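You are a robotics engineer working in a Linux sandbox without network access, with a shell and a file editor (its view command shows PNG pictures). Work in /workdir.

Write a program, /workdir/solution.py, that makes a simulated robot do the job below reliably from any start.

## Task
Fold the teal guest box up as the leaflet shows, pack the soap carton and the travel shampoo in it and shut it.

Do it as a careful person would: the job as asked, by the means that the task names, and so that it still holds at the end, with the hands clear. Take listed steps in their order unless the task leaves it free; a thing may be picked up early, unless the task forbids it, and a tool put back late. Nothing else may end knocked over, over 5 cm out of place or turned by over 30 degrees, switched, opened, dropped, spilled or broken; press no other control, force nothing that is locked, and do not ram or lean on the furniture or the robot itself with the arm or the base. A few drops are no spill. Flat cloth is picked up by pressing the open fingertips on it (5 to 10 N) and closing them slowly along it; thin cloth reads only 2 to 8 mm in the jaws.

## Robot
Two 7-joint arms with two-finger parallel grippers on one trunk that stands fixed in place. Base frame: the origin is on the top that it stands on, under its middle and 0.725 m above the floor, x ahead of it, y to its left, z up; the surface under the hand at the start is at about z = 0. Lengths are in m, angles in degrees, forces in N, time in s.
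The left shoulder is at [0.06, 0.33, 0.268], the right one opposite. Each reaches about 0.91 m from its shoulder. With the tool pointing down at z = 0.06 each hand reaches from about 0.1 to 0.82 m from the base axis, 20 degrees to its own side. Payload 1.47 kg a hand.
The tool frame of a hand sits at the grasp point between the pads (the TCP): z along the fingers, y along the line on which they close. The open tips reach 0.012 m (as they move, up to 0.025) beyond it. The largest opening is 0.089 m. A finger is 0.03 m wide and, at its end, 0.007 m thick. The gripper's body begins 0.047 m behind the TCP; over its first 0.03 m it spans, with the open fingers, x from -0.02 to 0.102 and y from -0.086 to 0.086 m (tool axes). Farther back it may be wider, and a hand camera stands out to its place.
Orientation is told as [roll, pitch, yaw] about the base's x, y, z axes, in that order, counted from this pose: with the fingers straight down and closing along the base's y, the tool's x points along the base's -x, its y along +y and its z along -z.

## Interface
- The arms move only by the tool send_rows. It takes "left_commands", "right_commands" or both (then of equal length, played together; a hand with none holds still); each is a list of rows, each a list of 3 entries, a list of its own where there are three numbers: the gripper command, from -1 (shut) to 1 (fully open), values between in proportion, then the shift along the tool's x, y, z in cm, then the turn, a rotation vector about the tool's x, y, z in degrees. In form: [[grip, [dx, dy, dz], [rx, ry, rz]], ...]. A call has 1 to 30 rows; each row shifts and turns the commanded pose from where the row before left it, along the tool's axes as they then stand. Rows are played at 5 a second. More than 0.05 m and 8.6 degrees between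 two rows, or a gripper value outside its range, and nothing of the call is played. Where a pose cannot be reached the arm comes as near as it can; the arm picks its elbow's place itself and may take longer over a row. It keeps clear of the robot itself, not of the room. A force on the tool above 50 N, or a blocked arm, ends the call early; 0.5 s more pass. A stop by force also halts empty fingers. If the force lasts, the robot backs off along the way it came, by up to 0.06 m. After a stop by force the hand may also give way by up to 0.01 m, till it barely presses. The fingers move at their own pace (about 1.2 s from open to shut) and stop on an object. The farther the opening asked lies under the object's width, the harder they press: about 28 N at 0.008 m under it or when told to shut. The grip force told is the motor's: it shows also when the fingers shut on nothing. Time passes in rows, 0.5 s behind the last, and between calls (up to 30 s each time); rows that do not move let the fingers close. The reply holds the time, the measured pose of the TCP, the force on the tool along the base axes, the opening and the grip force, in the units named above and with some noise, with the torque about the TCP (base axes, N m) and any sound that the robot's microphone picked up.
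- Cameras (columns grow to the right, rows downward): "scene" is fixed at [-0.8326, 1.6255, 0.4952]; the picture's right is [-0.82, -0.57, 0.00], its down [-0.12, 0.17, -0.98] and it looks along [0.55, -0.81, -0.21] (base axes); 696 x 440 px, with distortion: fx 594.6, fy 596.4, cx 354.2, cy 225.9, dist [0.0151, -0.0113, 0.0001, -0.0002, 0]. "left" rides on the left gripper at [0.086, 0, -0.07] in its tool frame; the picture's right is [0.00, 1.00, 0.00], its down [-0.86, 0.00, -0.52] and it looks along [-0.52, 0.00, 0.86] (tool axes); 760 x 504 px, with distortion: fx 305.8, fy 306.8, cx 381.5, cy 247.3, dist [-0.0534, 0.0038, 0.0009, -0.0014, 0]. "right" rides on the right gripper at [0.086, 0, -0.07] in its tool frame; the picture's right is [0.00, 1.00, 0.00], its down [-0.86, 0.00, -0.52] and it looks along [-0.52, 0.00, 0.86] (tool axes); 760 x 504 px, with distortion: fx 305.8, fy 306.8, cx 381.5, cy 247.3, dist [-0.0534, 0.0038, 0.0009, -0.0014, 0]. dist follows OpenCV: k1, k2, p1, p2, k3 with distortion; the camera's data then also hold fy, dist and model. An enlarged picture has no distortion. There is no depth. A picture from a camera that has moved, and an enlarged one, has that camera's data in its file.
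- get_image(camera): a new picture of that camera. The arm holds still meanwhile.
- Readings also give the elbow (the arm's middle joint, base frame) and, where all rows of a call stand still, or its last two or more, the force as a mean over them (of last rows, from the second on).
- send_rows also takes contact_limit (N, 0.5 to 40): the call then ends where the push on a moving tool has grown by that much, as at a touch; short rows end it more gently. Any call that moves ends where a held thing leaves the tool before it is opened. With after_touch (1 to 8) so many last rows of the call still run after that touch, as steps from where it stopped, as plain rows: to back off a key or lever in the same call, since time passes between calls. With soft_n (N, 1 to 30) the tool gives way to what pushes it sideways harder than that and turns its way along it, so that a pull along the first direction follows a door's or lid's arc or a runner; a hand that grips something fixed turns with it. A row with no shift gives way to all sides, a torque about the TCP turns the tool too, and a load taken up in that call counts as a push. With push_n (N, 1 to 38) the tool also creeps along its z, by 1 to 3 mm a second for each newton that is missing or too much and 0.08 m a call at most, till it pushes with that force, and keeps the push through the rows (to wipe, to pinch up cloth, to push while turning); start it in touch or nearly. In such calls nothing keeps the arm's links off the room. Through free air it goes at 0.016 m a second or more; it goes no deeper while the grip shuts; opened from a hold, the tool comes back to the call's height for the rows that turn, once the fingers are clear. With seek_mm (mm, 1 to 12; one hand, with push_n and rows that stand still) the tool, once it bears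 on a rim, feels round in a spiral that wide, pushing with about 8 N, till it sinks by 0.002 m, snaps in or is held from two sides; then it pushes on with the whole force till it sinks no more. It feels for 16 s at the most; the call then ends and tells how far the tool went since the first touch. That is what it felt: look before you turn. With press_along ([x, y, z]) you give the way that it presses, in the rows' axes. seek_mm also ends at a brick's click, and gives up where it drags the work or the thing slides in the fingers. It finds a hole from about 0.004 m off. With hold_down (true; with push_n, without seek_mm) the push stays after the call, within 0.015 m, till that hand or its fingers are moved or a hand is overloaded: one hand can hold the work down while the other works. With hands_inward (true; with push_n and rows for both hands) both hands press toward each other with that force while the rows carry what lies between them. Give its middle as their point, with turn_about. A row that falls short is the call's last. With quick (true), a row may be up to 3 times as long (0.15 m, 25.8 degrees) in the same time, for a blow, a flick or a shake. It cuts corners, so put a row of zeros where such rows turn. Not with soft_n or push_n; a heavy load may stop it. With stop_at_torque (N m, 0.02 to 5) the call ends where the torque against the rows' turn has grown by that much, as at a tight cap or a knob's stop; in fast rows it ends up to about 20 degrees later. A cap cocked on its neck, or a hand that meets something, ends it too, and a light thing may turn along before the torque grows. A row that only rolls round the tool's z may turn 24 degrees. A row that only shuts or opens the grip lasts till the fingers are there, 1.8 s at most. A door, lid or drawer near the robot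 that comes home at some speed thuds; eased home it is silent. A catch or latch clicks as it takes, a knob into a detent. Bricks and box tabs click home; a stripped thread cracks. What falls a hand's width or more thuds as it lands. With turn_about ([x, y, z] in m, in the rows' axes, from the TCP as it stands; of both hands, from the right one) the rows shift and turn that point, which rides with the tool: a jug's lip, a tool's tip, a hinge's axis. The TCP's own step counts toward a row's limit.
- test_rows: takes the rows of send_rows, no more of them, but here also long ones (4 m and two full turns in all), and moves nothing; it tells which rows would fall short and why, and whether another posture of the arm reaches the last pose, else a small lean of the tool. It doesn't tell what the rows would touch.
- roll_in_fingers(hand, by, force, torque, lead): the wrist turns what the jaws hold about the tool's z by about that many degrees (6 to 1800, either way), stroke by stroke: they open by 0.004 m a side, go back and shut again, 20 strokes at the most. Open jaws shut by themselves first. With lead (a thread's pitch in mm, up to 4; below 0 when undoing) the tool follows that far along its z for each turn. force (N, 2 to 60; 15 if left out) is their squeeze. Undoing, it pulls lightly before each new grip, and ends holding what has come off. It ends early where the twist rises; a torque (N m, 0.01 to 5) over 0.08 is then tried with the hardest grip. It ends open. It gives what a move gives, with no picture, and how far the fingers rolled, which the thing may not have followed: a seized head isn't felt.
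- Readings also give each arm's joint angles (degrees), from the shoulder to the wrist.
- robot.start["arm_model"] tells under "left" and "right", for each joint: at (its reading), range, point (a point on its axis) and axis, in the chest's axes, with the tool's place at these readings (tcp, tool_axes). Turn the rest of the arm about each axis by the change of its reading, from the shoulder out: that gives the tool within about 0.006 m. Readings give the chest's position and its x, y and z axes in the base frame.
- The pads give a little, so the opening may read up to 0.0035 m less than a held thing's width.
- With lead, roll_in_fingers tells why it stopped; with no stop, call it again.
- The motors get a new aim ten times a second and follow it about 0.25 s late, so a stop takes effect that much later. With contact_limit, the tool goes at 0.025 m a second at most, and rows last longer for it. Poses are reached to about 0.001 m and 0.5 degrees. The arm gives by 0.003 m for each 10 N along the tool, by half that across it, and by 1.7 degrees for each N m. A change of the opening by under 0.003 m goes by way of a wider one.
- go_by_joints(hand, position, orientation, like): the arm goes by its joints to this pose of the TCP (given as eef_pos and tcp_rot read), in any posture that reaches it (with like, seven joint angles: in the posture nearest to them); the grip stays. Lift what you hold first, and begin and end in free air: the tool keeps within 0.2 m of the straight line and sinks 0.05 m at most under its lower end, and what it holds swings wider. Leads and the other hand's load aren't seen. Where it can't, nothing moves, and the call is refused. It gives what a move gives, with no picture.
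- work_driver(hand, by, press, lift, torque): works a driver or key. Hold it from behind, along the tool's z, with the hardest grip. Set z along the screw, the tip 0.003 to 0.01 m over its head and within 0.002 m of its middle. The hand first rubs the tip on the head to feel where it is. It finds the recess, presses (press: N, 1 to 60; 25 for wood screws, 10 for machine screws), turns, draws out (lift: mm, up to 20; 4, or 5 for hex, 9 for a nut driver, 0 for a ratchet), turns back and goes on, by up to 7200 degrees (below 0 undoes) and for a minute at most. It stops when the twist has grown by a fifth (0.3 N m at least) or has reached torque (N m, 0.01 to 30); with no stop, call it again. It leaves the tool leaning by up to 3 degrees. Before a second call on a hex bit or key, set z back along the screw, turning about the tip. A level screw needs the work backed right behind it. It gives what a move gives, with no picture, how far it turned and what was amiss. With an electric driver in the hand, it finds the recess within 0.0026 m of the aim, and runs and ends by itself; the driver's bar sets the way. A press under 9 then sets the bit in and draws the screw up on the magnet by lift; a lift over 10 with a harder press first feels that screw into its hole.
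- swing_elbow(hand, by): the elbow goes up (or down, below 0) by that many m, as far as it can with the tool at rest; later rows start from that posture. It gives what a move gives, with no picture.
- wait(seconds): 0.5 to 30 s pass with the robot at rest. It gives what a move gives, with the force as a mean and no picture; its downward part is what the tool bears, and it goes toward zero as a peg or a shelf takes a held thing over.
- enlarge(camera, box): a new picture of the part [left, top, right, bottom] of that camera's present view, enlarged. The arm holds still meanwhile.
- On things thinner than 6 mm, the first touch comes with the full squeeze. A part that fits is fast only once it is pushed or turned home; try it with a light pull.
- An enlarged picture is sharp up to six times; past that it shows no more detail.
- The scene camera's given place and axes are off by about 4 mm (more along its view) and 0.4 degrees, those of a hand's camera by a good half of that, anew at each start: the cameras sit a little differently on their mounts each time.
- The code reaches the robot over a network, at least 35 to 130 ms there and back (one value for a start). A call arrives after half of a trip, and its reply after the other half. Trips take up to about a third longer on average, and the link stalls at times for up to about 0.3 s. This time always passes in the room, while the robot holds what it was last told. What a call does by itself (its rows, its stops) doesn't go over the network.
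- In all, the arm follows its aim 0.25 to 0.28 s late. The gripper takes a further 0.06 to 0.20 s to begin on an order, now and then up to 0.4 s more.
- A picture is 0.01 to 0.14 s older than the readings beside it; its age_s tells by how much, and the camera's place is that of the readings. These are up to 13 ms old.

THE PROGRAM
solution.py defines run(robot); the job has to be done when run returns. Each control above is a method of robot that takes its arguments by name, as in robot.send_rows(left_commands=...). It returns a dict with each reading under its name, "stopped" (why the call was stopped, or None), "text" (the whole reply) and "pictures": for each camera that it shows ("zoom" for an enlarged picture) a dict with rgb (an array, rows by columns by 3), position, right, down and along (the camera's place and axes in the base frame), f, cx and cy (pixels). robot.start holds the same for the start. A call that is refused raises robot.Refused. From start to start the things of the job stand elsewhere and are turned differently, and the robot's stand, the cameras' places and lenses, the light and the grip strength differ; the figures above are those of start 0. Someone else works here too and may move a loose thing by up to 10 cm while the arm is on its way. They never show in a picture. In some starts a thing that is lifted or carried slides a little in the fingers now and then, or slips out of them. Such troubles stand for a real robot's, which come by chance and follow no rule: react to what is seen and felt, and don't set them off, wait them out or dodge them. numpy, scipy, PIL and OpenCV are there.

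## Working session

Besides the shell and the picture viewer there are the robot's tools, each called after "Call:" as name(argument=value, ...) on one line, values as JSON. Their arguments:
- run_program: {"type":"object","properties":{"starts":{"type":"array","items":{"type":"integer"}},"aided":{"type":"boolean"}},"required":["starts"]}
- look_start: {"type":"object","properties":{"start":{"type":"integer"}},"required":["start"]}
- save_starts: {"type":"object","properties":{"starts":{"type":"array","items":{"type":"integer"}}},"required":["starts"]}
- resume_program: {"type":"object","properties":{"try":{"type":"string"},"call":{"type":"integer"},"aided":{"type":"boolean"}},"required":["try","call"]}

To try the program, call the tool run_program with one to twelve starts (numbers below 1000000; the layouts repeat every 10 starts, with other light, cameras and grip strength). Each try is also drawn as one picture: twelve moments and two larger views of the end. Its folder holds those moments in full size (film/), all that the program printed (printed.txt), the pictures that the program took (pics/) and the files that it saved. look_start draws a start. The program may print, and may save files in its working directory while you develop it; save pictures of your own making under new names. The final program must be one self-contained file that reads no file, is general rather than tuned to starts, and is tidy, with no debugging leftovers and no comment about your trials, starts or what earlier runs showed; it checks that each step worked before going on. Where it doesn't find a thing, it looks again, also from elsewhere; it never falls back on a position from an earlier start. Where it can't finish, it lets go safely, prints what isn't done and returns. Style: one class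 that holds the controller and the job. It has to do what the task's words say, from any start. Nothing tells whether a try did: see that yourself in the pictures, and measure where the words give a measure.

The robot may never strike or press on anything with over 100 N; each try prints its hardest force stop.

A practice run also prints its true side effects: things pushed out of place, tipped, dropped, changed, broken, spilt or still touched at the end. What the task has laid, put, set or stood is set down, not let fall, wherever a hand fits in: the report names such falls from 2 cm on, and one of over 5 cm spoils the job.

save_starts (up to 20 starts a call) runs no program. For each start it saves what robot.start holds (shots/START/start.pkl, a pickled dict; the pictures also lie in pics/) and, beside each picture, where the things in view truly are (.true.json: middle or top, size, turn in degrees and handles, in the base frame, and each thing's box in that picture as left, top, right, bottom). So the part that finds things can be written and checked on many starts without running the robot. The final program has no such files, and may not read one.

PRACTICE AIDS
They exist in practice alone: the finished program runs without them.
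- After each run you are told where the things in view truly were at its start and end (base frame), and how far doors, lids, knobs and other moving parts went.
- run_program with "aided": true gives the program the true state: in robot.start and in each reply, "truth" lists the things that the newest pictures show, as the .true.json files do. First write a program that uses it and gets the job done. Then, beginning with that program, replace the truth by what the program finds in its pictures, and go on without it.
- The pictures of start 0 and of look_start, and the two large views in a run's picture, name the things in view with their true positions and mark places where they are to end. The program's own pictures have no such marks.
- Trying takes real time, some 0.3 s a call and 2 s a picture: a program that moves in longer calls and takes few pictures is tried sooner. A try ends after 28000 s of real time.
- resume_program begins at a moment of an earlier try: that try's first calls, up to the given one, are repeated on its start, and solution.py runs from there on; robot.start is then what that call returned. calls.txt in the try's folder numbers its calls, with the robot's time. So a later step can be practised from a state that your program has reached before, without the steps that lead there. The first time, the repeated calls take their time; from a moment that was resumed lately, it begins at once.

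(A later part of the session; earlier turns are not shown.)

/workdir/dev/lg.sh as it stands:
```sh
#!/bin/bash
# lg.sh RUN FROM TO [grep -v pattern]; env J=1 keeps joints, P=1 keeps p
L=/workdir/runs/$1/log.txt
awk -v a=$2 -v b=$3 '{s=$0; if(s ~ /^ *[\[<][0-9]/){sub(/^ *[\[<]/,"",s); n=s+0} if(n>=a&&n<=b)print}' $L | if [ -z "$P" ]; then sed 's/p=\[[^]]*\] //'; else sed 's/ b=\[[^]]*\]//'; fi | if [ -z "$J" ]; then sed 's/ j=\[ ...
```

```bash
cd /workdir; for s in 200 201 202 203 204 205 206 207 208 209 211 219; do echo "== $s"; grep -E "^[0-9]+ (roll_side|stroke_down)<|lock_side: |click" runs/043_start$s/log.txt | cut -c1-210 | grep -v "^.* lid" | head -16; done 2>&1 | head -150
```

```text
== 200
   <297> lock_side: box=[0.29, 0.026, 0.001] yaw=91.0 tilt=0 BW=89 LBE=90 LFE=86 LIW=14 LOW=24 LWT=49 RBE=90 RFE=90 RIW=97 ROW=90 RWT=82
[300 538s] press_rim<press_home<lock_side l p=[0.288 0.113 0.059] b=[86.4 -1.2 59.2] e=[ 1.2 -1.5  6.2]/0 F=[-2.9, 1.6, 15.1] w=61.7 j=[ 13 -16  33 159  15  36 124]  heard: click, click
[309 565s] stroke_down<roll_side<lock_side r p=[ 0.292 -0.063  0.011] b=[-89.3  -0.6  11.4] e=[ 0.7 -1.   1.4]/0 F=[-1.0, -1.1, 0.7] w=6.5 j=[-25   6  72 153 -13  26  58] row 5 (right hand): the held thing left
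   <313> lock_side: box=[0.292, 0.026, 0.001] yaw=91.0 tilt=0 BW=88 LBE=90 LFE=90 LIW=93 LOW=90 LWT=87 RBE=90 RFE=90 RIW=92 ROW=90 RWT=88
== 201
   <260> lock_side: box=[0.294, 0.022, 0.001] yaw=88.0 tilt=1 BW=89 LBE=92 LFE=88 LIW=16 LOW=25 LWT=47 RBE=90 RFE=90 RIW=94 ROW=90 RWT=85
[263 484s] press_rim<press_home<lock_side l p=[0.295 0.108 0.059] b=[86.2 -0.7 59.2] e=[ 0.7 -1.9  6.2]/0 F=[-4.8, 2.2, 15.3] w=61.1 j=[ 20 -13  25 157  10  35 124]  heard: click, click
[273 512s] stroke_down<roll_side<lock_side r p=[ 0.291 -0.063  0.016] b=[-85.9  -3.1  15.9] e=[3.2 2.9 5.9]/1 F=[-5.6, -9.4, 29.9] w=6.7 O=[1 1 2] j=[-26   3  74 153  -8  27  57]  heard: click, click
   <276> lock_side: box=[0.297, 0.025, 0.001] yaw=89.0 tilt=0 LBE=90 LFE=90 LIW=92 LOW=90 LWT=87 RBE=90 RFE=90 RIW=90 ROW=90 RWT=89
== 202
   <350> lock_side: box=[0.286, 0.02, 0.001] yaw=88.0 tilt=0 BW=90 LBE=91 LFE=86 LIW=14 LOW=26 LWT=49 RBE=90 RFE=90 RIW=98 ROW=90 RWT=82
[353 604s] press_rim<press_home<lock_side l p=[0.293 0.106 0.058] b=[86.1 -1.6 58.1] e=[ 1.6 -2.   5.1]/0 F=[-4.7, 2.3, 13.3] w=66.8 j=[ 14 -14  32 158  13  35 122]  heard: click, click
   <367> lock_side: box=[0.287, 0.021, 0.001] yaw=89.0 tilt=0 LBE=90 LFE=90 LIW=93 LOW=90 LWT=86 RBE=90 RFE=90 RIW=91 ROW=90 RWT=88
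[370 641s] press_rim<press_home<lock_side r p=[ 0.285 -0.067  0.059] b=[-86.9  -1.3  59. ] e=[1.4 1.1 6. ]/0 F=[-3.5, -2.1, 16.7] w=61.5 j=[-24 -27  77 151  41  44 111]  heard: click, click
== 203
   <342> lock_side: box=[0.29, -0.023, 0.001] yaw=91.0 tilt=0 BW=89 LBE=90 LFE=90 LIW=100 LOW=90 LWT=79 RBE=90 RFE=87 RIW=14 ROW=26 RWT=48
[346 565s] press_rim<press_home<lock_side r p=[ 0.291 -0.109  0.059] b=[-86.5  -1.   59.2] e=[1.  1.5 6.2]/0 F=[-4.2, -2.0, 14.6] w=62.4 j=[ 12 -15  33 158  14  36 122]  heard: click, click
[355 590s] stroke_down<roll_side<lock_side l p=[0.291 0.066 0.014] b=[86.1 -2.3 14.2] e=[2.3 0.7 4.2]/1 F=[-6.3, 12.6, 30.1] w=6.5 O=[ 0  1 13] j=[-29   4  77 153  -9  27  56]  heard: click, click
   <358> lock_side: box=[0.293, -0.022, 0.001] yaw=91.0 tilt=0 LBE=90 LFE=90 LIW=92 LOW=90 LWT=88 RBE=90 RFE=90 RIW=92 ROW=90 RWT=87
== 204
   <314> lock_side: box=[0.288, 0.022, 0.001] yaw=90.0 tilt=0 BW=90 LBE=89 LFE=86 LIW=13 LOW=24 LWT=51 RBE=90 RFE=90 RIW=100 ROW=90 RWT=79
[317 507s] press_rim<press_home<lock_side l p=[0.286 0.111 0.059] b=[87.5 -0.9 59.2] e=[ 0.9 -0.5  6.2]/0 F=[-3.2, 2.4, 15.2] w=61.5 j=[ 23 -15  23 159  10  35 127]  heard: click, click
[327 534s] stroke_down<roll_side<lock_side r p=[ 0.288 -0.065  0.016] b=[-87.9  -0.9  15.9] e=[ 0.9 -0.   5.9]/0 F=[-0.4, -1.0, -0.2] w=6.4 j=[-18   0  67 154   0  26  49] row 5 (right hand): the held thing lef
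   <331> lock_side: box=[0.288, 0.025, 0.001] yaw=91.0 tilt=0 LBE=90 LFE=90 LIW=92 LOW=90 LWT=89 RBE=90 RFE=90 RIW=92 ROW=90 RWT=87
== 205
   <361> lock_side: box=[0.29, -0.027, 0.002] yaw=91.0 tilt=1 BW=88 LBE=86 LFE=85 LIW=59 LOW=49 LWT=42 RBE=90 RFE=88 RIW=12 ROW=25 RWT=49
[448 737s] stroke_down<roll_side<lock_side r p=[ 0.303 -0.115  0.013] b=[-87.9  -1.5  13.3] e=[1.5 0.2 3.3]/0 F=[0.0, -3.1, 5.0] w=6.7 O=[-2  2  1] j=[  4  -4  39 159   6  25  37]  heard: click, click
   <451> lock_side: box=[0.299, -0.027, 0.001] yaw=90.0 tilt=0 BW=91 LBE=90 LFE=90 LIW=93 LOW=90 LWT=88 RBE=89 RFE=88 RIW=12 ROW=24 RWT=44
[468 778s] stroke_down<roll_side<lock_side l p=[0.299 0.061 0.012] b=[87.7 -0.9 12.4] e=[ 0.9 -0.3  2.4]/1 F=[0.0, 1.1, 6.9] w=6.3 O=[0 1 4] j=[-18   6  65 151 -13  27  59]  heard: click, click
   <471> lock_side: box=[0.301, -0.027, 0.001] yaw=90.0 tilt=0 LBE=90 LFE=90 LIW=90 LOW=90 LWT=90 RBE=90 RFE=90 RIW=93 ROW=90 RWT=88
== 206
[321 540s] stroke_down<roll_side<lock_side r p=[ 0.292 -0.116  0.012] b=[-87.5  -0.7  11.5] e=[0.7 0.6 1.5]/0 F=[-0.4, 0.1, 6.4] w=6.6 j=[ 35  -5   8 160   1  24  42]  heard: click, click
   <324> lock_side: box=[0.282, -0.034, 0.002] yaw=83.0 tilt=0 BW=89 LBE=90 LFE=90 LIW=92 LOW=90 LWT=87 RBE=84 RFE=84 RIW=14 ROW=25 RWT=48
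[338 577s] stroke_down<roll_side<lock_side l p=[0.293 0.053 0.017] b=[86.  -2.4 16.9] e=[ 2.2 -1.9  6.9]/1 F=[-5.9, 9.4, 30.6] w=6.7 O=[ 1 -1  2] j=[-24   7  72 151 -16  28  55]  heard: click, click
   <341> lock_side: box=[0.283, -0.035, 0.001] yaw=83.0 tilt=0 LBE=90 LFE=90 LIW=92 LOW=90 LWT=88 RBE=90 RFE=90 RIW=92 ROW=90 RWT=88
== 207
   <240> lock_side: box=[0.29, 0.0, 0.001] yaw=90.0 tilt=0 BW=90 LBE=90 LFE=88 LIW=13 LOW=25 LWT=51 RBE=90 RFE=90 RIW=101 ROW=90 RWT=78
[243 453s] press_rim<press_home<lock_side l p=[0.291 0.087 0.059] b=[87.5  0.2 59.1] e=[-0.2 -0.5  6.1]/0 F=[-1.8, 3.5, 17.1] w=61.4 O=[-1  0  4] j=[ 17 -11  31 155  11  35 128]  heard: click, click
[253 481s] stroke_down<roll_side<lock_side r p=[ 0.291 -0.087  0.013] b=[-87.8  -1.   13.1] e=[1.  0.9 3.1]/0 F=[0.1, -2.6, 6.9] w=6.4 O=[1 0 3] j=[  7  -2  40 157   3  25  44]  heard: click, click
   <256> lock_side: box=[0.292, 0.001, 0.001] yaw=90.0 tilt=0 LBE=90 LFE=90 LIW=92 LOW=90 LWT=89 RBE=90 RFE=90 RIW=92 ROW=90 RWT=87
== 208
   <332> lock_side: box=[0.286, -0.029, 0.001] yaw=91.0 tilt=0 BW=89 LBE=90 LFE=90 LIW=106 LOW=90 LWT=74 RBE=89 RFE=86 RIW=14 ROW=25 RWT=48
[336 595s] press_home<lock_side<lock_walls r p=[ 0.285 -0.116  0.059] b=[-86.5  -0.9  59.3] e=[0.9 1.5 6.3]/0 F=[-4.3, -2.8, 16.6] w=61.6 j=[ 12 -17  34 160  17  36 121]  heard: click, click
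[347 623s] stroke_down<roll_side<lock_side l p=[0.285 0.056 0.015] b=[86.7 -2.3 14.7] e=[ 2.3 -2.1  4.7]/1 F=[-3.7, 7.8, 24.6] w=6.3 j=[-26   5  75 152 -11  27  60]  heard: click, click
   <350> lock_side: box=[0.289, -0.033, 0.001] yaw=91.0 tilt=0 LBE=90 LFE=90 LIW=92 LOW=90 LWT=87 RBE=90 RFE=90 RIW=93 ROW=90 RWT=87
== 209
   <326> lock_side: box=[0.288, 0.027, 0.002] yaw=90.0 tilt=1 BW=88 LBE=89 LFE=86 LIW=15 LOW=25 LWT=46 RBE=86 RFE=85 RIW=64 ROW=50 RWT=46
   <411> lock_side: box=[0.297, 0.03, 0.001] yaw=92.0 tilt=0 BW=92 LBE=90 LFE=86 LIW=15 LOW=24 LWT=41 RBE=91 RFE=85 RIW=58 ROW=12
   <469> lock_side: box=[0.309, 0.031, 0.001] yaw=90.0 tilt=0 BW=92 LBE=92 LFE=86 LIW=15 LOW=24 LWT=40 RBE=89 RFE=85 RIW=80 ROW=10
== 211
   <263> lock_side: box=[0.295, 0.032, 0.001] yaw=89.0 tilt=1 BW=89 LBE=90 LFE=86 LIW=27 LOW=24 LWT=30 RBE=90 RFE=90 RIW=100 ROW=90 RWT=79
[266 458s] press_rim<press_home<lock_side l p=[0.297 0.118 0.059] b=[86.4 -0.3 59.3] e=[ 0.3 -1.6  6.3]/0 F=[-4.7, 1.9, 15.8] w=61.5 j=[ 21 -14  22 158  10  35 123]  heard: click, click
   <282> lock_side: box=[0.297, 0.031, 0.001] yaw=89.0 tilt=0 LBE=90 LFE=90 LIW=101 LOW=90 LWT=78 RBE=90 RFE=90 RIW=92 ROW=90 RWT=88
[285 498s] press_rim<press_home<lock_side r p=[ 0.295 -0.056  0.059] b=[-86.6  -0.6  59. ] e=[0.6 1.4 6. ]/1 F=[-3.8, -2.5, 18.6] w=62.6 O=[1 1 2] j=[-30 -26  82 148  40  44 111]  heard: click, click
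== 219
   <318> lock_side: box=[0.292, 0.024, 0.001] yaw=89.0 tilt=0 LBE=91 LFE=86 LIW=15 LOW=26 LWT=46 RBE=90 RFE=90 RIW=96 ROW=90 RWT=83
[322 557s] press_rim<press_home<lock_side l p=[0.293 0.11  0.06 ] b=[86.2 -1.1 59.5] e=[ 1.1 -1.8  6.5]/0 F=[-2.1, 2.6, 12.4] w=61.2 j=[ 13 -15  32 158  14  35 122]  heard: click, click
   <337> lock_side: box=[0.291, 0.011, 0.013] yaw=88.0 tilt=7 LBE=89 LFE=89 LIW=98 LOW=82 LWT=25 RBE=90 RFE=90 RIW=92 ROW=90 RWT=88
```

```bash
cd /workdir; ls runs/043_start209 runs/043_start209/pics | head -100; cat dev/src/90_dbg.py
```

```text
runs/043_start209:
calls.txt
film
film.png
log.txt
looks
pics
printed.txt
solution.py

runs/043_start209/pics:
000_left.json
000_left.png
000_right.json
000_right.png
000_scene.json
000_scene.png
007_right.json
007_right.png
008_left.json
008_left.png
015_right.json
015_right.png
016_left.json
016_left.png
021_left.json
021_left.png
022_right.json
022_right.png
026_left.json
026_left.png
027_right.json
027_right.png
034_left.json
034_left.png
054_left.json
054_left.png
058_right.json
058_right.png
059_left.json
059_left.png
066_right.json
066_right.png
067_left.json
067_left.png
073_right.json
073_right.png
080_right.json
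080_right.png
083_right.json
083_right.png
088_right.json
088_right.png
092_right.json
092_right.png
099_right.json
099_right.png
101_right.json
101_right.png
109_right.json
109_right.png
113_left.json
113_left.png
120_left.json
120_left.png
126_right.json
126_right.png
152_right.json
152_right.png
163_left.json
163_left.png
171_left.json
171_left.png
175_right.json
175_right.png
189_right.json
189_right.png
194_left.json
194_left.png
211_left.json
211_left.png
214_left.json
214_left.png
236_left.json
236_left.png
238_left.json
238_left.png
262_left.json
262_left.png
272_left.json
272_left.png
276_right.json
276_right.png
300_right.json
300_right.png
302_right.json
302_right.png
326_right.json
326_right.png
338_right.json
    # ---- dev only
    def dbg_init(self):
        import time, pickle
        np.set_printoptions(precision=4, suppress=True, linewidth=200)
        self.t0 = time.time(); self.shots = []; self.truth = {}; self.verbose = True
        self.scene = self.robot.start.get('pictures', {}).get('scene'); self.press = ''; self.fresh = set()
        job = self
        class Count:
            def __init__(s, r): s.r = r; s.start = r.start; s.Refused = r.Refused; s.n = 0
            def __getattr__(s, k):
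                f = getattr(s.r, k)
                def g(**kw):
                    s.n += 1; r = f(**kw); job.note(r)
                    if k == 'get_image' and not FAKE: job.save_look(r, kw['camera'])
                    return r
                return g
        self.robot = Count(self.robot); self.note(self.robot.start)
    def note(self, r):
        for t in r.get('truth', []): self.truth[t['name'].replace('teal guest box ', '')] = t
        if 'clock' not in r: return
        for l in r.get('text', '').split('\n'):
            if l.startswith('hardest press') and l != self.press: self.press = l; print('!!!!', l)
    def dbg_row(self, paths, options):
        import time, sys
        f = sys._getframe(1); names = []
        while f and len(names) < 3:
            if f.f_code.co_name not in ('play', 'move', '<lambda>', 'run'): names.append(f.f_code.co_name)
            f = f.f_back
            if f and f.f_code.co_name == 'run': break
        for h in paths:
            m = self.measured(h, self.aim[h].gap); e = 1000 * (m.tip - self.aim[h].tip)
            ea = np.degrees(np.linalg.norm(Rotation.from_matrix(m.axes.T @ self.aim[h].axes).as_rotvec()))
            loc = '' if self.centre is None else np.round(1000 * self.axes.T @ (m.tip - self.centre), 1)
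            c = self.crowding(h, self.joints(h))
            o = OTHER[h]; fo = self.force(o); fo = f" O={fo.round().astype(int)}" if len(paths) == 1 and np.linalg.norm(fo) > 2.5 else ''
            self.log(f"[{self.robot.n} {self.reply['clock']:.0f}s] {'<'.join(names)} {h[0]} p={m.tip.round(3)} b={loc} e={e.round(1)}/{ea:.0f} F={self.reply[h+'_ft_force']} w={1000*self.width(h):.1f}" + fo
                  + (f" CROWD{c.argmax()}={c.max():.3f}" if c.max() > 0.004 and c.argmax() < 9 else '') + f" j={self.joints(h).round().astype(int)}" , (self.reply['stopped'] or '').replace('the force on the tool changed by as much as was asked', 'touch').split(';')[0].split('(the read')[0][11:90],
                  *[l for l in self.reply['text'].split('\n') if any(w in l for w in ('sound', 'short', 'heard', 'click'))])
    def log(self, *a):
        t = ' '.join(str(x) for x in a)
        with open('log.txt', 'a') as f: f.write(t + '\n')
        if '<test' not in t and ('blocked' in t or 'short' in t or 'its limit' in t or 'click' in t): print(t[:50], t[-70:])
    def true_state(self):
        K = self.truth; t = K['teal guest box']
        names = {'front wall': 'front', 'back wall': 'back', 'lid': 'lid', 'tuck flap': 'tuck'}
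        for w, s in (('left', -1), ('right', 1)):
            for a, b in (('front ear',) * 2, ('back ear',) * 2, ('outer wall', 'outer'), ('wall top', 'rim'), ('inner wall', 'inner'), ('lid wing', 'wing')): names[w + ' ' + a] = (b, s)
        return t, {k: K[n]['now'] for n, k in names.items() if n in self.fresh and n in K}
    def dbg_state(self, tag):
        nm = lambda k: k[:2].upper() if isinstance(k, str) else ''.join(w[0] for w in k[0].split()) + '+-'[k[1] < 0]
        if self.centre is None: return self.log(f'   ({self.robot.n}) {tag} no box')
        if 'teal guest box' not in self.truth:
            return self.log(f'   ({self.robot.n}) {tag} at {self.place().round(3)}', ' '.join(f'{nm(k)}={v:.0f}' for k, v in self.folds.items() if abs(v) > 3), self.lost or '')
        t, F = self.true_state(); e = 1000 * self.axes.T @ (self.centre - t['centre'])
        its = [f"{k}:{(1000 * (v.centre - self.truth[n]['centre']))[:2].round().astype(int)}" for k, n in (('soap', 'soap carton'), ('shampoo', 'travel shampoo')) for v in [self.items.get(k)] if v and n in self.fresh and n in self.truth and tag == 'survey']
        self.log(f"   ({self.robot.n}) {tag} err {e[0]:.1f} {e[1]:.1f} {wrap(self.place()[2] - t['yaw']):.1f}", ' '.join(f'{nm(k)}{self.folds[k] - v:+.0f}' for k, v in F.items() if abs(self.folds[k] - v) > 4.5), *its, self.lost or '')
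    def dbg_look(self, found, n, in_view):
        self.dbg_state(f"{'ok' if found >= max(18, GOOD_FIT * n) else 'REJ'} {found}/{n}({in_view})")
    def peek(self, tag, cam):
        if PEEK and tag in PEEK: self.listen(self.robot.get_image(camera=cam))
    def save_look(self, r, cam):
        import pickle, os, sys
        f = sys._getframe(2); tag = f.f_locals['tag'] if f.f_code.co_name == 'peek' else ''
        while not tag or tag.endswith('<'):
            f = f.f_back; n = f.f_code.co_name
            if n in ('confirm', '<listcomp>'): continue
            tag += n + '<' * (n in ('check_box', 'check_item', 'overview'))
        c = dict(r['pictures'][cam]); rgb = c.pop('rgb'); self.fresh = {t['name'].replace('teal guest box ', '') for t in r.get('truth', [])}
        os.makedirs('looks', exist_ok=True)
        cv2.imwrite(f'looks/{self.robot.n:03d}.png', rgb[..., ::-1], [cv2.IMWRITE_PNG_COMPRESSION, 1])
        pickle.dump(dict(tag=tag, hand=cam, cam=c, truth=r.get('truth'), known=dict(self.truth), centre=self.centre, axes=self.axes, folds=dict(self.folds), last_seen=dict(self.last_seen), mounts=dict(self.mounts),
                         locked=list(self.locked), items={k: tuple(v) for k, v in self.items.items()}, poses={h: tuple(self.measured(h)) for h in HANDS}, joints={h: self.joints(h) for h in HANDS}), open(f'looks/{self.robot.n:03d}.pkl', 'wb'))
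        self.angles(r, tag)
    def angles(self, r, tag=''):
        o = []
        for t in sorted(r.get('truth', []), key=lambda t: t['name']):
            n = t['name'].split()
            if 'now' in t and abs(t['now']) > 1.5: o.append(''.join(w[0] for w in n[3:]).upper() + ('g' if n[-1] == 'wing' else '') + f"={t['now']:.0f}")
            if t['name'] == 'teal guest box': o.insert(0, f"box={t['centre']} yaw={t['yaw']} tilt={t['tilt']}")
        self.log(f'   <{self.robot.n}> {tag}:', ' '.join(o))
```

```bash
cd /workdir; for s in 200 201 202 203 204 205 206 207 208 209 211 219; do echo "== $s"; grep -E "^\[[0-9]+ [0-9]+s\] (travel<roll_side|roll_side<|stroke_down<)" runs/043_start$s/log.txt | sed -E 's/ p=\[[^]]*\]//; s/ j=\[[^]]*\]//; s/<lock_side<lock_walls//; s/<roll_side<lock_side//; s/ +/ /g; s/ [0-9]+s\]//; s/row . \((left|right) hand\): the held thing left the tool/HELD/' | cut -c1-150 | head -7; done 2>&1 | head -150
```

```text
== 200
[289 travel l b=[128.9 -1.5 53.8] e=[ 1.5 -0.8 0.7]/0 F=[1.5, 0.4, 0.1] w=88.9 
[290 roll_side l b=[75.6 0.2 66.7] e=[-0.2 -0.2 0.4]/0 F=[-0.1, 1.3, 0.8] w=47.7 
[291 roll_side l b=[84.2 0.5 11.8] e=[-0.6 1.7 -0.2]/0 F=[-0.2, -1.5, 1.2] w=19.9 
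[292 stroke_down l b=[88.6 0.1 11.1] e=[-0.1 0.4 -0.9]/0 F=[-1.0, -0.3, -0.2] w=6.8 
[293 stroke_down l b=[88.6 0.3 22.4] e=[-0.3 0.7 0.4]/0 F=[0.7, 0.5, 2.8] w=6.4 
[294 stroke_down l b=[88.6 -0.7 11.2] e=[0.7 0.7 1.2]/0 F=[-0.3, 1.8, 4.8] w=6.4 
[304 travel r b=[-129.5 -1.5 53.1] e=[ 1.5 -0.1 -1.1]/0 F=[0.3, 0.4, 0.7] w=88.7 O=[-2 0 16] 
== 201
[250 travel l b=[130.4 -0.4 54. ] e=[0.4 0.6 1. ]/0 F=[0.8, 0.6, -1.1] w=89.0 
[251 roll_side l b=[76.2 -0.5 67. ] e=[0.5 0.4 0.7]/0 F=[0.0, 0.6, 0.2] w=48.4 
[252 roll_side l b=[79.6 0.3 33. ] e=[-0.3 -2.9 21. ]/0 F=[0.8, 0.7, 0.1] w=26.2 row 21 (left hand): the held thing left the tool
[253 roll_side l b=[81.8 -0.4 12.8] e=[ 0.4 -0.7 0.8]/0 F=[-0.3, 0.7, 0.6] w=20.2 
[254 stroke_down l b=[87.1 -1.2 12.7] e=[ 1.2 -1.1 0.7]/0 F=[0.1, 1.9, 0.4] w=8.3 HELD
[255 stroke_down l b=[88.4 0.1 12.8] e=[-0.1 0.2 0.8]/0 F=[-0.1, 3.0, 0.2] w=6.9 O=[ 1 -3 -1] 
[256 stroke_down l b=[88. -0.4 22.5] e=[ 0.4 -0.1 0.5]/0 F=[0.0, 2.5, 0.4] w=7.3 O=[ 0 -2 1] 
== 202
[341 travel l b=[128.9 -0. 50.6] e=[ 0. -1.3 -1.4]/0 F=[-0.1, -0.5, 0.7] w=88.4 
[342 roll_side l b=[76.2 -0.2 66.1] e=[ 0.2 0.4 -0.2]/0 F=[0.1, 0.6, -0.8] w=48.1 
[343 roll_side l b=[82.7 0.1 11.4] e=[-0.1 0.2 -0.6]/0 F=[-0.2, -0.5, -0.8] w=20.1 
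[344 stroke_down l b=[88.8 -0.3 11.5] e=[ 0.3 0.5 -0.5]/0 F=[0.2, 0.1, 0.6] w=6.7 
[345 stroke_down l b=[88.7 -0.5 21.2] e=[ 0.6 0.9 -0.8]/0 F=[0.2, 3.6, -0.5] w=6.6 O=[ 0 -3 1] 
[346 stroke_down l b=[88.7 -0.3 14.7] e=[0.4 0.9 4.7]/0 F=[1.0, 2.0, -0.6] w=6.6 O=[ 0 -2 1] HELD
[347 stroke_down l b=[87.6 -0.6 12.9] e=[ 0.6 -0.2 2.9]/0 F=[0.8, 4.6, 4.5] w=6.6 
== 203
[333 travel r b=[-128.9 0.2 52.7] e=[-0.2 0.5 -1.2]/0 F=[0.7, -0.7, 0.1] w=88.9 
[334 roll_side r b=[-75.7 -0.9 67. ] e=[0.9 0.2 0.8]/0 F=[0.3, -0.2, 0.2] w=48.6 
[335 roll_side r b=[-82.6 0.2 11.8] e=[-0.2 -0.1 -0.2]/0 F=[0.4, 0.7, -0.8] w=20.0 
[336 stroke_down r b=[-88.2 -0.5 10.8] e=[ 0.5 0.1 -1.2]/0 F=[0.4, -0.4, 0.2] w=6.0 
[337 stroke_down r b=[-89.1 -0.4 21.6] e=[ 0.4 -0.8 -0.4]/0 F=[1.1, -0.2, 0.7] w=6.8 
[338 stroke_down r b=[-88.4 -0.7 12.5] e=[ 0.7 -0. 2.5]/1 F=[0.4, -0.7, -0.3] w=6.4 HELD
[339 stroke_down r b=[-87.6 -1.2 11.8] e=[1.2 0.7 1.8]/0 F=[-0.1, -2.3, 5.7] w=6.4 
== 204
[306 travel l b=[130.4 0.1 53.8] e=[-0. 1.1 -0.4]/0 F=[-0.5, 0.4, -0.5] w=88.7 
[307 roll_side l b=[75.8 0.5 66.3] e=[-0.5 -0. 0. ]/0 F=[0.1, 0.3, -1.0] w=48.5 
[308 roll_side l b=[83. 0.4 12.2] e=[-0.4 0.5 0.2]/0 F=[0.8, -2.1, 0.9] w=20.0 
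[309 stroke_down l b=[89.2 1.4 11.2] e=[-1.4 1. -0.8]/0 F=[-1.3, -0.3, 0.5] w=6.3 
[310 stroke_down l b=[87.9 0.5 21.3] e=[-0.5 0.6 -0.7]/0 F=[0.0, 1.0, 1.0] w=6.9 
[311 stroke_down l b=[87.9 -0.3 11.7] e=[0.3 0.6 1.7]/0 F=[-0.5, 1.2, 4.0] w=6.9 
[321 travel r b=[-129.7 0. 54.2] e=[-0. -0.3 0.1]/0 F=[0.0, 0.2, -0.2] w=88.7 O=[-2 2 14] 
== 205
[356 travel r b=[-128.6 -1.5 55.3] e=[1.5 0.7 1.1]/0 F=[-0.3, 0.0, -0.1] w=88.5 
[357 roll_side r b=[-75.9 -0.1 67.4] e=[ 0.1 -0.1 1.1]/0 F=[0.6, -1.7, -1.2] w=47.9 
[358 roll_side r b=[-79.5 -0.6 36.4] e=[ 0.5 3. 24.4]/1 F=[1.0, -0.4, -0.4] w=25.5 row 24 (right hand): touch
[440 travel r b=[-127.4 -0.2 52.4] e=[0.1 3.1 1.1]/0 F=[-0.6, 0.2, 0.0] w=89.0 
[441 roll_side r b=[-75.7 -0. 66.7] e=[-0. 0.2 0.4]/0 F=[0.6, -0.3, -0.2] w=48.3 
[442 roll_side r b=[-78.7 -0.1 34.8] e=[ 0.1 3.8 22.8]/0 F=[-0.6, 0.3, 0.8] w=25.8 row 21 (right hand): the held thing left the tool
[443 roll_side r b=[-80.8 -1.6 26.7] e=[ 1.6 1.7 14.7]/0 F=[-3.1, 1.4, 3.4] w=21.6 HELD
== 206
[315 travel r b=[-128. -0.3 51.2] e=[ 0.3 2.1 -1. ]/0 F=[0.0, -0.2, 0.0] w=89.0 
[316 roll_side r b=[-76.4 0.2 66.8] e=[-0.2 -0.6 0.5]/0 F=[0.0, -0.9, -1.6] w=48.2 
[317 roll_side r b=[-80.9 -0. 12.6] e=[0. 1.6 0.6]/0 F=[0.0, 1.1, 0.2] w=20.4 
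[318 stroke_down r b=[-87.6 -0.3 12.4] e=[0.3 0.7 0.4]/0 F=[0.4, 0.9, -0.7] w=6.5 HELD
[319 stroke_down r b=[-88.5 -0.2 12.6] e=[ 0.2 -0.2 0.6]/0 F=[-0.4, 1.3, -0.6] w=6.5 
[320 stroke_down r b=[-88.2 -0.7 21.6] e=[ 0.7 -0.1 -0.4]/0 F=[1.3, 0.8, 2.5] w=6.7 
[321 stroke_down r b=[-87.5 -0.7 11.5] e=[0.7 0.6 1.5]/0 F=[-0.4, 0.1, 6.4] w=6.6 heard: click, click
== 207
[232 travel l b=[129.9 0.5 51.5] e=[-0.5 -0.2 -0.7]/0 F=[0.2, 0.5, -0.1] w=88.8 O=[0 0 4] 
[233 roll_side l b=[75.9 -0.4 66. ] e=[ 0.4 0.1 -0.3]/0 F=[0.3, 0.3, 0.3] w=48.4 O=[-1 -1 3] 
[234 roll_side l b=[83.1 0.8 11.9] e=[-0.8 0.6 -0.1]/0 F=[0.9, -1.9, 1.8] w=20.4 O=[1 1 4] 
[235 stroke_down l b=[89.5 1.4 10. ] e=[-1.4 1.3 -2. ]/0 F=[0.6, -1.7, 0.1] w=6.2 O=[0 2 3] 
[236 stroke_down l b=[87.6 1.2 20.8] e=[-1.2 0.6 -1.2]/0 F=[0.3, 0.8, -0.2] w=6.9 O=[ 0 -1 3] 
[237 stroke_down l b=[86.9 -0.1 11.4] e=[ 0.1 -0. 1.4]/0 F=[-0.2, 1.2, 5.3] w=6.9 O=[ 0 -1 3] 
[247 travel r b=[-129.4 0.4 50.2] e=[-0.4 0.3 -3.1]/0 F=[-0.5, -0.3, 0.5] w=88.7 O=[-3 2 16] 
== 208
[322 travel r b=[-130.4 -1.7 56. ] e=[ 1.8 -0.8 2.3]/0 F=[0.7, -0.6, -0.5] w=88.7 
[323 roll_side r b=[-75.9 -0.4 66.2] e=[ 0.4 -0. -0. ]/0 F=[0.8, -0.7, 0.5] w=47.8 
[324 roll_side r b=[-81.8 -1. 16.4] e=[1. 0.8 4.4]/0 F=[-0.3, 1.7, -0.5] w=23.6 O=[ 0 -2 1] row 29 (right hand): the held thing left the tool
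[325 roll_side r b=[-82.9 -1.2 13.3] e=[ 1.3 -0.4 1.3]/0 F=[-0.8, 1.9, 0.3] w=20.0 HELD
[326 roll_side r b=[-82.5 -0.3 12.5] e=[0.3 0. 0.5]/0 F=[0.0, 0.7, 1.0] w=19.7 
[327 stroke_down r b=[-89. 0. 11.9] e=[ 0. -0.7 -0.1]/0 F=[0.5, -0.1, -0.9] w=6.7 
[328 stroke_down r b=[-88.5 0.5 21.7] e=[-0.5 -1. -0.3]/0 F=[1.5, -1.3, 0.7] w=7.1 
== 209
[317 travel l b=[132. 2.3 54.2] e=[-2.2 2.5 0.6]/0 F=[0.4, -0.3, 0.5] w=88.6 
[318 roll_side l b=[76. 0.3 65.9] e=[-0.3 0.2 -0.3]/0 F=[0.3, 1.5, 0.2] w=48.0 
[319 roll_side l b=[81.4 -0.7 13.1] e=[ 0.6 -1.1 1.1]/0 F=[0.3, 1.0, 4.1] w=21.5 O=[-1 -3 0] 
[320 stroke_down l b=[89.3 0.6 11.4] e=[-0.6 1.1 -0.6]/0 F=[1.8, 2.7, 0.9] w=6.6 O=[ 0 -3 0] 
[321 stroke_down l b=[87.3 0. 21.5] e=[-0. 0.1 -0.5]/0 F=[0.9, 2.6, -0.9] w=6.6 O=[ 0 -3 1] HELD
[322 stroke_down l b=[88.3 0.2 21.6] e=[-0.2 1.1 -0.4]/0 F=[0.7, 2.2, -0.5] w=6.6 O=[-2 -3 0] 
[323 stroke_down l b=[87.8 0.3 9.6] e=[-0.3 0.6 -0.4]/0 F=[0.9, 2.1, 0.4] w=6.4 
== 211
[255 travel l b=[129. 0.6 52.8] e=[-0.6 -0.6 -0.7]/0 F=[-0.1, 0.1, 0.0] w=88.9 
[256 roll_side l b=[75.5 0.1 65.8] e=[-0.1 -0.3 -0.5]/0 F=[0.5, 0.1, 0.0] w=48.1 
[257 roll_side l b=[82.3 1. 11.5] e=[-1.1 -0.2 -0.5]/0 F=[-1.5, -1.3, 0.1] w=20.1 
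[258 stroke_down l b=[88.6 0.5 11.2] e=[-0.5 0.3 -0.8]/0 F=[-0.2, 0.8, 0.3] w=6.8 
[259 stroke_down l b=[88.6 -0. 21.7] e=[ 0. 0.6 -0.3]/0 F=[1.0, 0.6, 1.5] w=6.5 
[260 stroke_down l b=[88.4 0.1 10.3] e=[-0.1 0.4 0.3]/0 F=[-0.2, 0.6, 2.4] w=6.5 
[270 travel r b=[-87.5 3.6 132.1] e=[ 0.1 -0.1 0.4]/0 F=[-0.1, -0.3, 1.2] w=88.2 O=[-4 0 15] 
== 219
[306 travel l b=[130.1 -1. 52.8] e=[ 1. 0.1 -0. ]/0 F=[0.8, -0.1, -0.3] w=88.7 
[307 roll_side l b=[75.8 -0.3 66.6] e=[ 0.3 -0.1 0.4]/0 F=[0.2, 0.4, 0.1] w=48.0 
[308 roll_side l b=[80.9 -1.2 26.5] e=[ 1.1 -1.6 14.5]/0 F=[-0.8, -1.0, 0.2] w=29.6 row 26 (left hand): the held thing left the tool
[309 roll_side l b=[81.9 -1.2 22.5] e=[ 1.2 -0.6 10.5]/0 F=[-0.7, 0.0, -1.1] w=21.2 HELD
[310 roll_side l b=[81.6 -0.9 13.3] e=[ 0.9 -0.9 1.3]/0 F=[-0.5, -0.7, 1.0] w=20.0 
[311 stroke_down l b=[87.9 -0.9 11.5] e=[ 0.9 -0.4 -0.5]/0 F=[0.3, 2.1, -0.9] w=6.5 HELD
[312 stroke_down l b=[88.4 -0.4 12. ] e=[0.4 0.1 0. ]/0 F=[1.7, 2.8, -0.8] w=6.5 O=[-1 -2 0] 
```

```bash
cd /workdir; cat dev/sheet.py; ls runs/043_start209/looks | tr '\n' ' '; ls runs/043_start205/looks | tr '\n' ' '; ls runs/043_start219/looks | tr '\n' ' '
```

```text
"""sheet.py RUN out.png n1 n2 ... : hand-camera looks side by side"""
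import sys,cv2,numpy as np,pickle
run=sys.argv[1]; ims=[]
for n in sys.argv[3:]:
    r,n=(n.split(':') if ':' in n else (run,n))
    im=cv2.imread(f'/workdir/runs/{r}/looks/{int(n):03d}.png'); d=pickle.load(open(f'/workdir/runs/{r}/looks/{int(n):03d}.pkl','rb'))
    cv2.putText(im,f"{r[4:]} {n} {d['tag']} {d['hand']}",(5,20),0,0.6,(0,0,255),2); ims.append(im)
c=2 if len(ims)<=4 else 3
while len(ims)%c: ims.append(0*ims[0])
s=np.vstack([np.hstack(ims[i:i+c]) for i in range(0,len(ims),c)])
if s.shape[1]>1600: s=cv2.resize(s,None,fx=1600/s.shape[1],fy=1600/s.shape[1],interpolation=cv2.INTER_AREA)
cv2.imwrite(sys.argv[2],s)
005.pkl 005.png 006.pkl 006.png 012.pkl 012.png 013.pkl 013.png 017.pkl 017.png 018.pkl 018.png 021.pkl 021.png 022.pkl 022.png 028.pkl 028.png 043.pkl 043.png 046.pkl 046.png 047.pkl 047.png 053.pkl 053.png 054.pkl 054.png 059.pkl 059.png 065.pkl 065.png 067.pkl 067.png 072.pkl 072.png 075.pkl 075.png 081.pkl 081.png 083.pkl 083.png 089.pkl 089.png 093.pkl 093.png 099.pkl 099.png 104.pkl 104.png 126.pkl 126.png 136.pkl 136.png 143.pkl 143.png 147.pkl 147.png 159.pkl 159.png 164.pkl 164.png 179.pkl 179.png 182.pkl 182.png 202.pkl 202.png 204.pkl 204.png 226.pkl 226.png 235.pkl 235.png 239.pkl 239.png 261.pkl 261.png 263.pkl 263.png 285.pkl 285.png 296.pkl 296.png 301.pkl 301.png 307.pkl 307.png 326.pkl 326.png 333.pkl 333.png 334.pkl 334.png 340.pkl 340.png 341.pkl 341.png 361.pkl 361.png 362.pkl 362.png 367.pkl 367.png 368.pkl 368.png 381.pkl 381.png 386.pkl 386.png 393.pkl 393.png 411.pkl 411.png 418.pkl 418.png 419.pkl 419.png 424.pkl 424.png 425.pkl 425.png 439.pkl 439.png 445.pkl 445.png 451.pkl 451.png 469.pkl 469.png 476.pkl 476.png 477.pkl 477.png 483.pkl 483.png 484.pkl 484.png 497.pkl 497.png 504.pkl 504.png 505.pkl 505.png 510.pkl 510.png 511.pkl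 511.png 006.pkl 006.png 007.pkl 007.png 012.pkl 012.png 013.pkl 013.png 026.pkl 026.png 027.pkl 027.png 032.pkl 032.png 033.pkl 033.png 046.pkl 046.png 056.pkl 056.png 060.pkl 060.png 079.pkl 079.png 088.pkl 088.png 095.pkl 095.png 101.pkl 101.png 124.pkl 124.png 133.pkl 133.png 140.pkl 140.png 146.pkl 146.png 160.pkl 160.png 166.pkl 166.png 179.pkl 179.png 181.pkl 181.png 203.pkl 203.png 205.pkl 205.png 233.pkl 233.png 242.pkl 242.png 249.pkl 249.png 253.pkl 253.png 272.pkl 272.png 284.pkl 284.png 288.pkl 288.png 300.pkl 300.png 302.pkl 302.png 325.pkl 325.png 334.pkl 334.png 341.pkl 341.png 347.pkl 347.png 361.pkl 361.png 369.pkl 369.png 370.pkl 370.png 375.pkl 375.png 376.pkl 376.png 397.pkl 397.png 398.pkl 398.png 403.pkl 403.png 404.pkl 404.png 418.pkl 418.png 424.pkl 424.png 431.pkl 431.png 451.pkl 451.png 471.pkl 471.png 478.pkl 478.png 483.pkl 483.png 491.pkl 491.png 497.pkl 497.png 501.pkl 501.png 509.pkl 509.png 515.pkl 515.png 518.pkl 518.png 530.pkl 530.png 534.pkl 534.png 544.pkl 544.png 547.pkl 547.png 560.pkl 560.png 564.pkl 564.png 569.pkl 569.png 577.pkl 577.png 005.pkl 005.png 006.pkl 006.png 012.pkl 012.png 013.pkl 013.png 015.pkl 015.png 023.pkl 023.png 038.pkl 038.png 041.pkl 041.png 042.pkl 042.png 047.pkl 047.png 048.pkl 048.png 053.pkl 053.png 059.pkl 059.png 061.pkl 061.png 066.pkl 066.png 068.pkl 068.png 074.pkl 074.png 076.pkl 076.png 082.pkl 082.png 086.pkl 086.png 092.pkl 092.png 097.pkl 097.png 119.pkl 119.png 128.pkl 128.png 135.pkl 135.png 139.pkl 139.png 151.pkl 151.png 156.pkl 156.png 172.pkl 172.png 174.pkl 174.png 194.pkl 194.png 196.pkl 196.png 217.pkl 217.png 227.pkl 227.png 231.pkl 231.png 250.pkl 250.png 252.pkl 252.png 275.pkl 275.png 287.pkl 287.png 292.pkl 292.png 298.pkl 298.png 318.pkl 318.png 337.pkl 337.png 343.pkl 343.png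 344.pkl 344.png 348.pkl 348.png 349.pkl 349.png 361.pkl 361.png 379.pkl 379.png 380.pkl 380.png 384.pkl 384.png 385.pkl 385.png 396.pkl 396.png 414.pkl 414.png 415.pkl 415.png 419.pkl 419.png 420.pkl 420.png 431.pkl 431.png 449.pkl 449.png 450.pkl 450.png 454.pkl 454.png 455.pkl 455.png 466.pkl 466.png 484.pkl 484.png 485.pkl 485.png 489.pkl 489.png 490.pkl 490.png 
```

```bash
cd /workdir; python3 dev/sheet.py 043_start209 /tmp/a.png 307 326 333 043_start219:337; W=190 dev/lg.sh 043_start219 319 345; W=190 dev/lg.sh 043_start205 352 362
```

```text
319 rise<travel<press_rim l b=[86.5 2.5 79.6] e=[-1.5 -1.4 -0.4]/0 F=[-1.3,-0.5,0.5] w=29.5 
320 by_joints<true_up<rise l b=[87.2 1.3 80.4] e=[-0.3 -0.7 0.4]/0 F=[-1.0,0.5,0.7] w=29.5 
321 travel<press_rim<press_home l b=[88.4 -0.2 67.5] e=[0.3 0.4 -0.5]/0 F=[-0.6,-0.2,0.6] w=59.6 
322 press_rim<press_home<lock_side l b=[86.2 -1.1 59.5] e=[1.1 -1.8 6.5]/0 F=[-2.1,2.6,12.4] w=61.2 heard: click,click
323 set_gap<let_go<lock_walls r b=[-87.3 30.9 27.6] e=[0.3 0.7 -0.1]/1 F=[0.2,-0.2,-0.4] w=34.9 O=[-3 1 13] 
324 let_go<lock_walls r b=[-86.1 2.4 81.4] e=[1.6 1.7 0.2]/1 F=[0.1,-0.1,-0.4] w=34.9 O=[-2 2 15] 
325 rise<travel<roll_side r b=[-86.5 4. 132.4] e=[0. 1.3 -0.8]/1 F=[0.5,-0.6,0.5] w=34.9 O=[-3 1 13] 
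326 by_joints<true_up<rise r b=[-88.1 4.4 133.6] e=[-0.5 -0.3 0.4]/0 F=[0.3,0.1,-0.1] w=34.9 O=[-2 2 13] 
327 travel<roll_side<lock_side r b=[-129.4 -0.3 50.] e=[0.3 0.3 -3.3]/0 F=[-0.7,-0.5,0.6] w=89.0 O=[-2 1 13] 
328 roll_side<lock_side<lock_walls r b=[-80.3 0.7 64.9] e=[-0.8 -4.4 -1.3]/1 F=[0.2,-6.3,1.3] w=58.9 O=[-1 0 13] 
329 roll_side<lock_side<lock_walls r b=[-82.9 -0.3 12.7] e=[0.3 -0.4 0.7]/0 F=[0.3,-1.1,-0.9] w=20.9 O=[0 1 4] row 29 (right hand): the held thing left the tool
330 roll_side<lock_side<lock_walls r b=[-82.8 0.3 11.8] e=[-0.3 -0.3 -0.2]/0 F=[0.1,-1.7,0.1] w=21.2 
331 stroke_down<roll_side<lock_side r b=[-88.8 0.2 10.9] e=[-0.2 -0.5 -1.1]/1 F=[0.0,-2.0,-0.3] w=7.3 O=[0 2 3] 
332 stroke_down<roll_side<lock_side r b=[-87.3 0.2 21.1] e=[-0.2 0.4 -0.9]/0 F=[0.6,-1.7,0.4] w=7.3 O=[0 1 3] 
333 stroke_down<roll_side<lock_side r b=[-86.5 -1.1 11.8] e=[1.1 1.2 1.8]/0 F=[0.2,0.3,-0.1] w=6.6 row 5 (right hand): the held thing left the tool
334 stroke_down<roll_side<lock_side r b=[-88.8 0.8 10.5] e=[-0.8 -1. 0.5]/0 F=[-1.1,0.5,-0.5] w=6.6 
335 set_gap<let_go<stroke_down r b=[-88.5 0.7 10.5] e=[-0.7 -0.7 0.5]/0 F=[0.2,0.7,0.2] w=30.1 
336 let_go<stroke_down<roll_side r b=[-88.4 -0.2 70.1] e=[0.2 -0.6 0.1]/0 F=[0.7,0.1,0.4] w=30.1 
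 <337> lock_side: box=[0.291,0.011,0.013] yaw=88.0 tilt=7 LBE=89 LFE=89 LIW=98 LOW=82 LWT=25 RBE=90 RFE=90 RIW=92 ROW=90 RWT=88
 (337) REJ 24/39(35) err 0.7 3.9 -2.2 r-+65 i--8 
 <337> MISHAP the box does not look as it should
338 rise<hands_off l b=[85.4 -4. 219.5] e=[1.3 -0.1 -0.4]/0 F=[1.0,0.2,0.2] w=59.8 
339 rise<hands_off r b=[-87.4 1.1 218.8] e=[-1.3 1. -1.1]/0 F=[-0.2,-0.4,1.1] w=30.1 
340 by_joints<true_up<rise r b=[-88.3 0.2 220.2] e=[-0.3 0.1 0.3]/0 F=[-0.4,0.3,0.7] w=30.1 
341 travel<survey r b=[-182. -12.1 239.1] e=[-0.1 0.8 -0.9]/0 F=[0.0,-0.6,-0.3] w=89.0 
342 travel<survey l b=[136.8 -7.9 240.3] e=[0.2 -0.3 0.3]/0 F=[0.7,0.2,0.4] w=88.5 
 <343> survey: box=[0.287,0.018,0.001] yaw=85.0 tilt=0 LFE=86 LIW=77 LWT=15 L=-40 RBE=90 RFE=90 RIW=92 ROW=90 RWT=88
 <344> survey: box=[0.287,0.018,0.001] yaw=85.0 tilt=0 LFE=86 LIW=77 LWT=15 L=-40 RBE=90 RFE=90 RIW=92 ROW=90 RWT=88
345 travel<survey l b=[117.3 2.2 219.6] e=[-0.1 0.3 -0.4]/0 F=[0.2,0.4,-0.2] w=88.5 
 <route right [0.001]
352 rise<raise_back<lock_walls r b=[-90.8 19.1 120.8] e=[-0.6 -0.7 0.8]/0 F=[-0.9,-0.3,0.0] w=34.8 
353 raise_back<lock_walls l b=[87.3 27.4 27.8] e=[-0.5 0.3 0.1]/0 F=[-0.5,0.2,-0.1] w=1.9 
354 rise<travel<roll_side r b=[-91.4 19.2 133.2] e=[-0.7 -1.3 -0.9]/0 F=[0.9,-0.3,0.3] w=34.8 
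355 by_joints<true_up<rise r b=[-90.7 17.9 134.6] e=[0.6 -0.5 0.4]/0 F=[0.1,0.5,-0.3] w=34.8 
356 travel<roll_side<lock_side r b=[-128.6 -1.5 55.3] e=[1.5 0.7 1.1]/0 F=[-0.3,0.0,-0.1] w=88.5 
357 roll_side<lock_side<lock_walls r b=[-75.9 -0.1 67.4] e=[0.1 -0.1 1.1]/0 F=[0.6,-1.7,-1.2] w=47.9 
358 roll_side<lock_side<lock_walls r b=[-79.5 -0.6 36.4] e=[0.5 3. 24.4]/1 F=[1.0,-0.4,-0.4] w=25.5 row 24 (right hand): touch
359 set_gap<let_go<roll_side r b=[-80.1 -1.5 37.4] e=[1. -0.6 1.]/0 F=[-0.1,0.6,0.3] w=59.9 
360 let_go<roll_side<lock_side r b=[-78.8 -0.1 98.1] e=[-0.6 1.3 1.7]/1 F=[0.2,-0.6,-0.2] w=59.4 
 <361> lock_side: box=[0.29,-0.027,0.002] yaw=91.0 tilt=1 BW=88 LBE=86 LFE=85 LIW=59 LOW=49 LWT=42 RBE=90 RFE=88 RIW=12 ROW=25 RWT=49
 (361) REJ 48/89(94) err 4.5 1.5 1.1 fe-+13 be-+12 o--22 r-+5 i--43 
 <361> MISHAP the box does not look as it should
362 set_gap<hands_off l b=[87.6 27. 26.4] e=[0.3 0.2 0.1]/0 F=[-0.4,0.6,-0.3] w=34.7 
```

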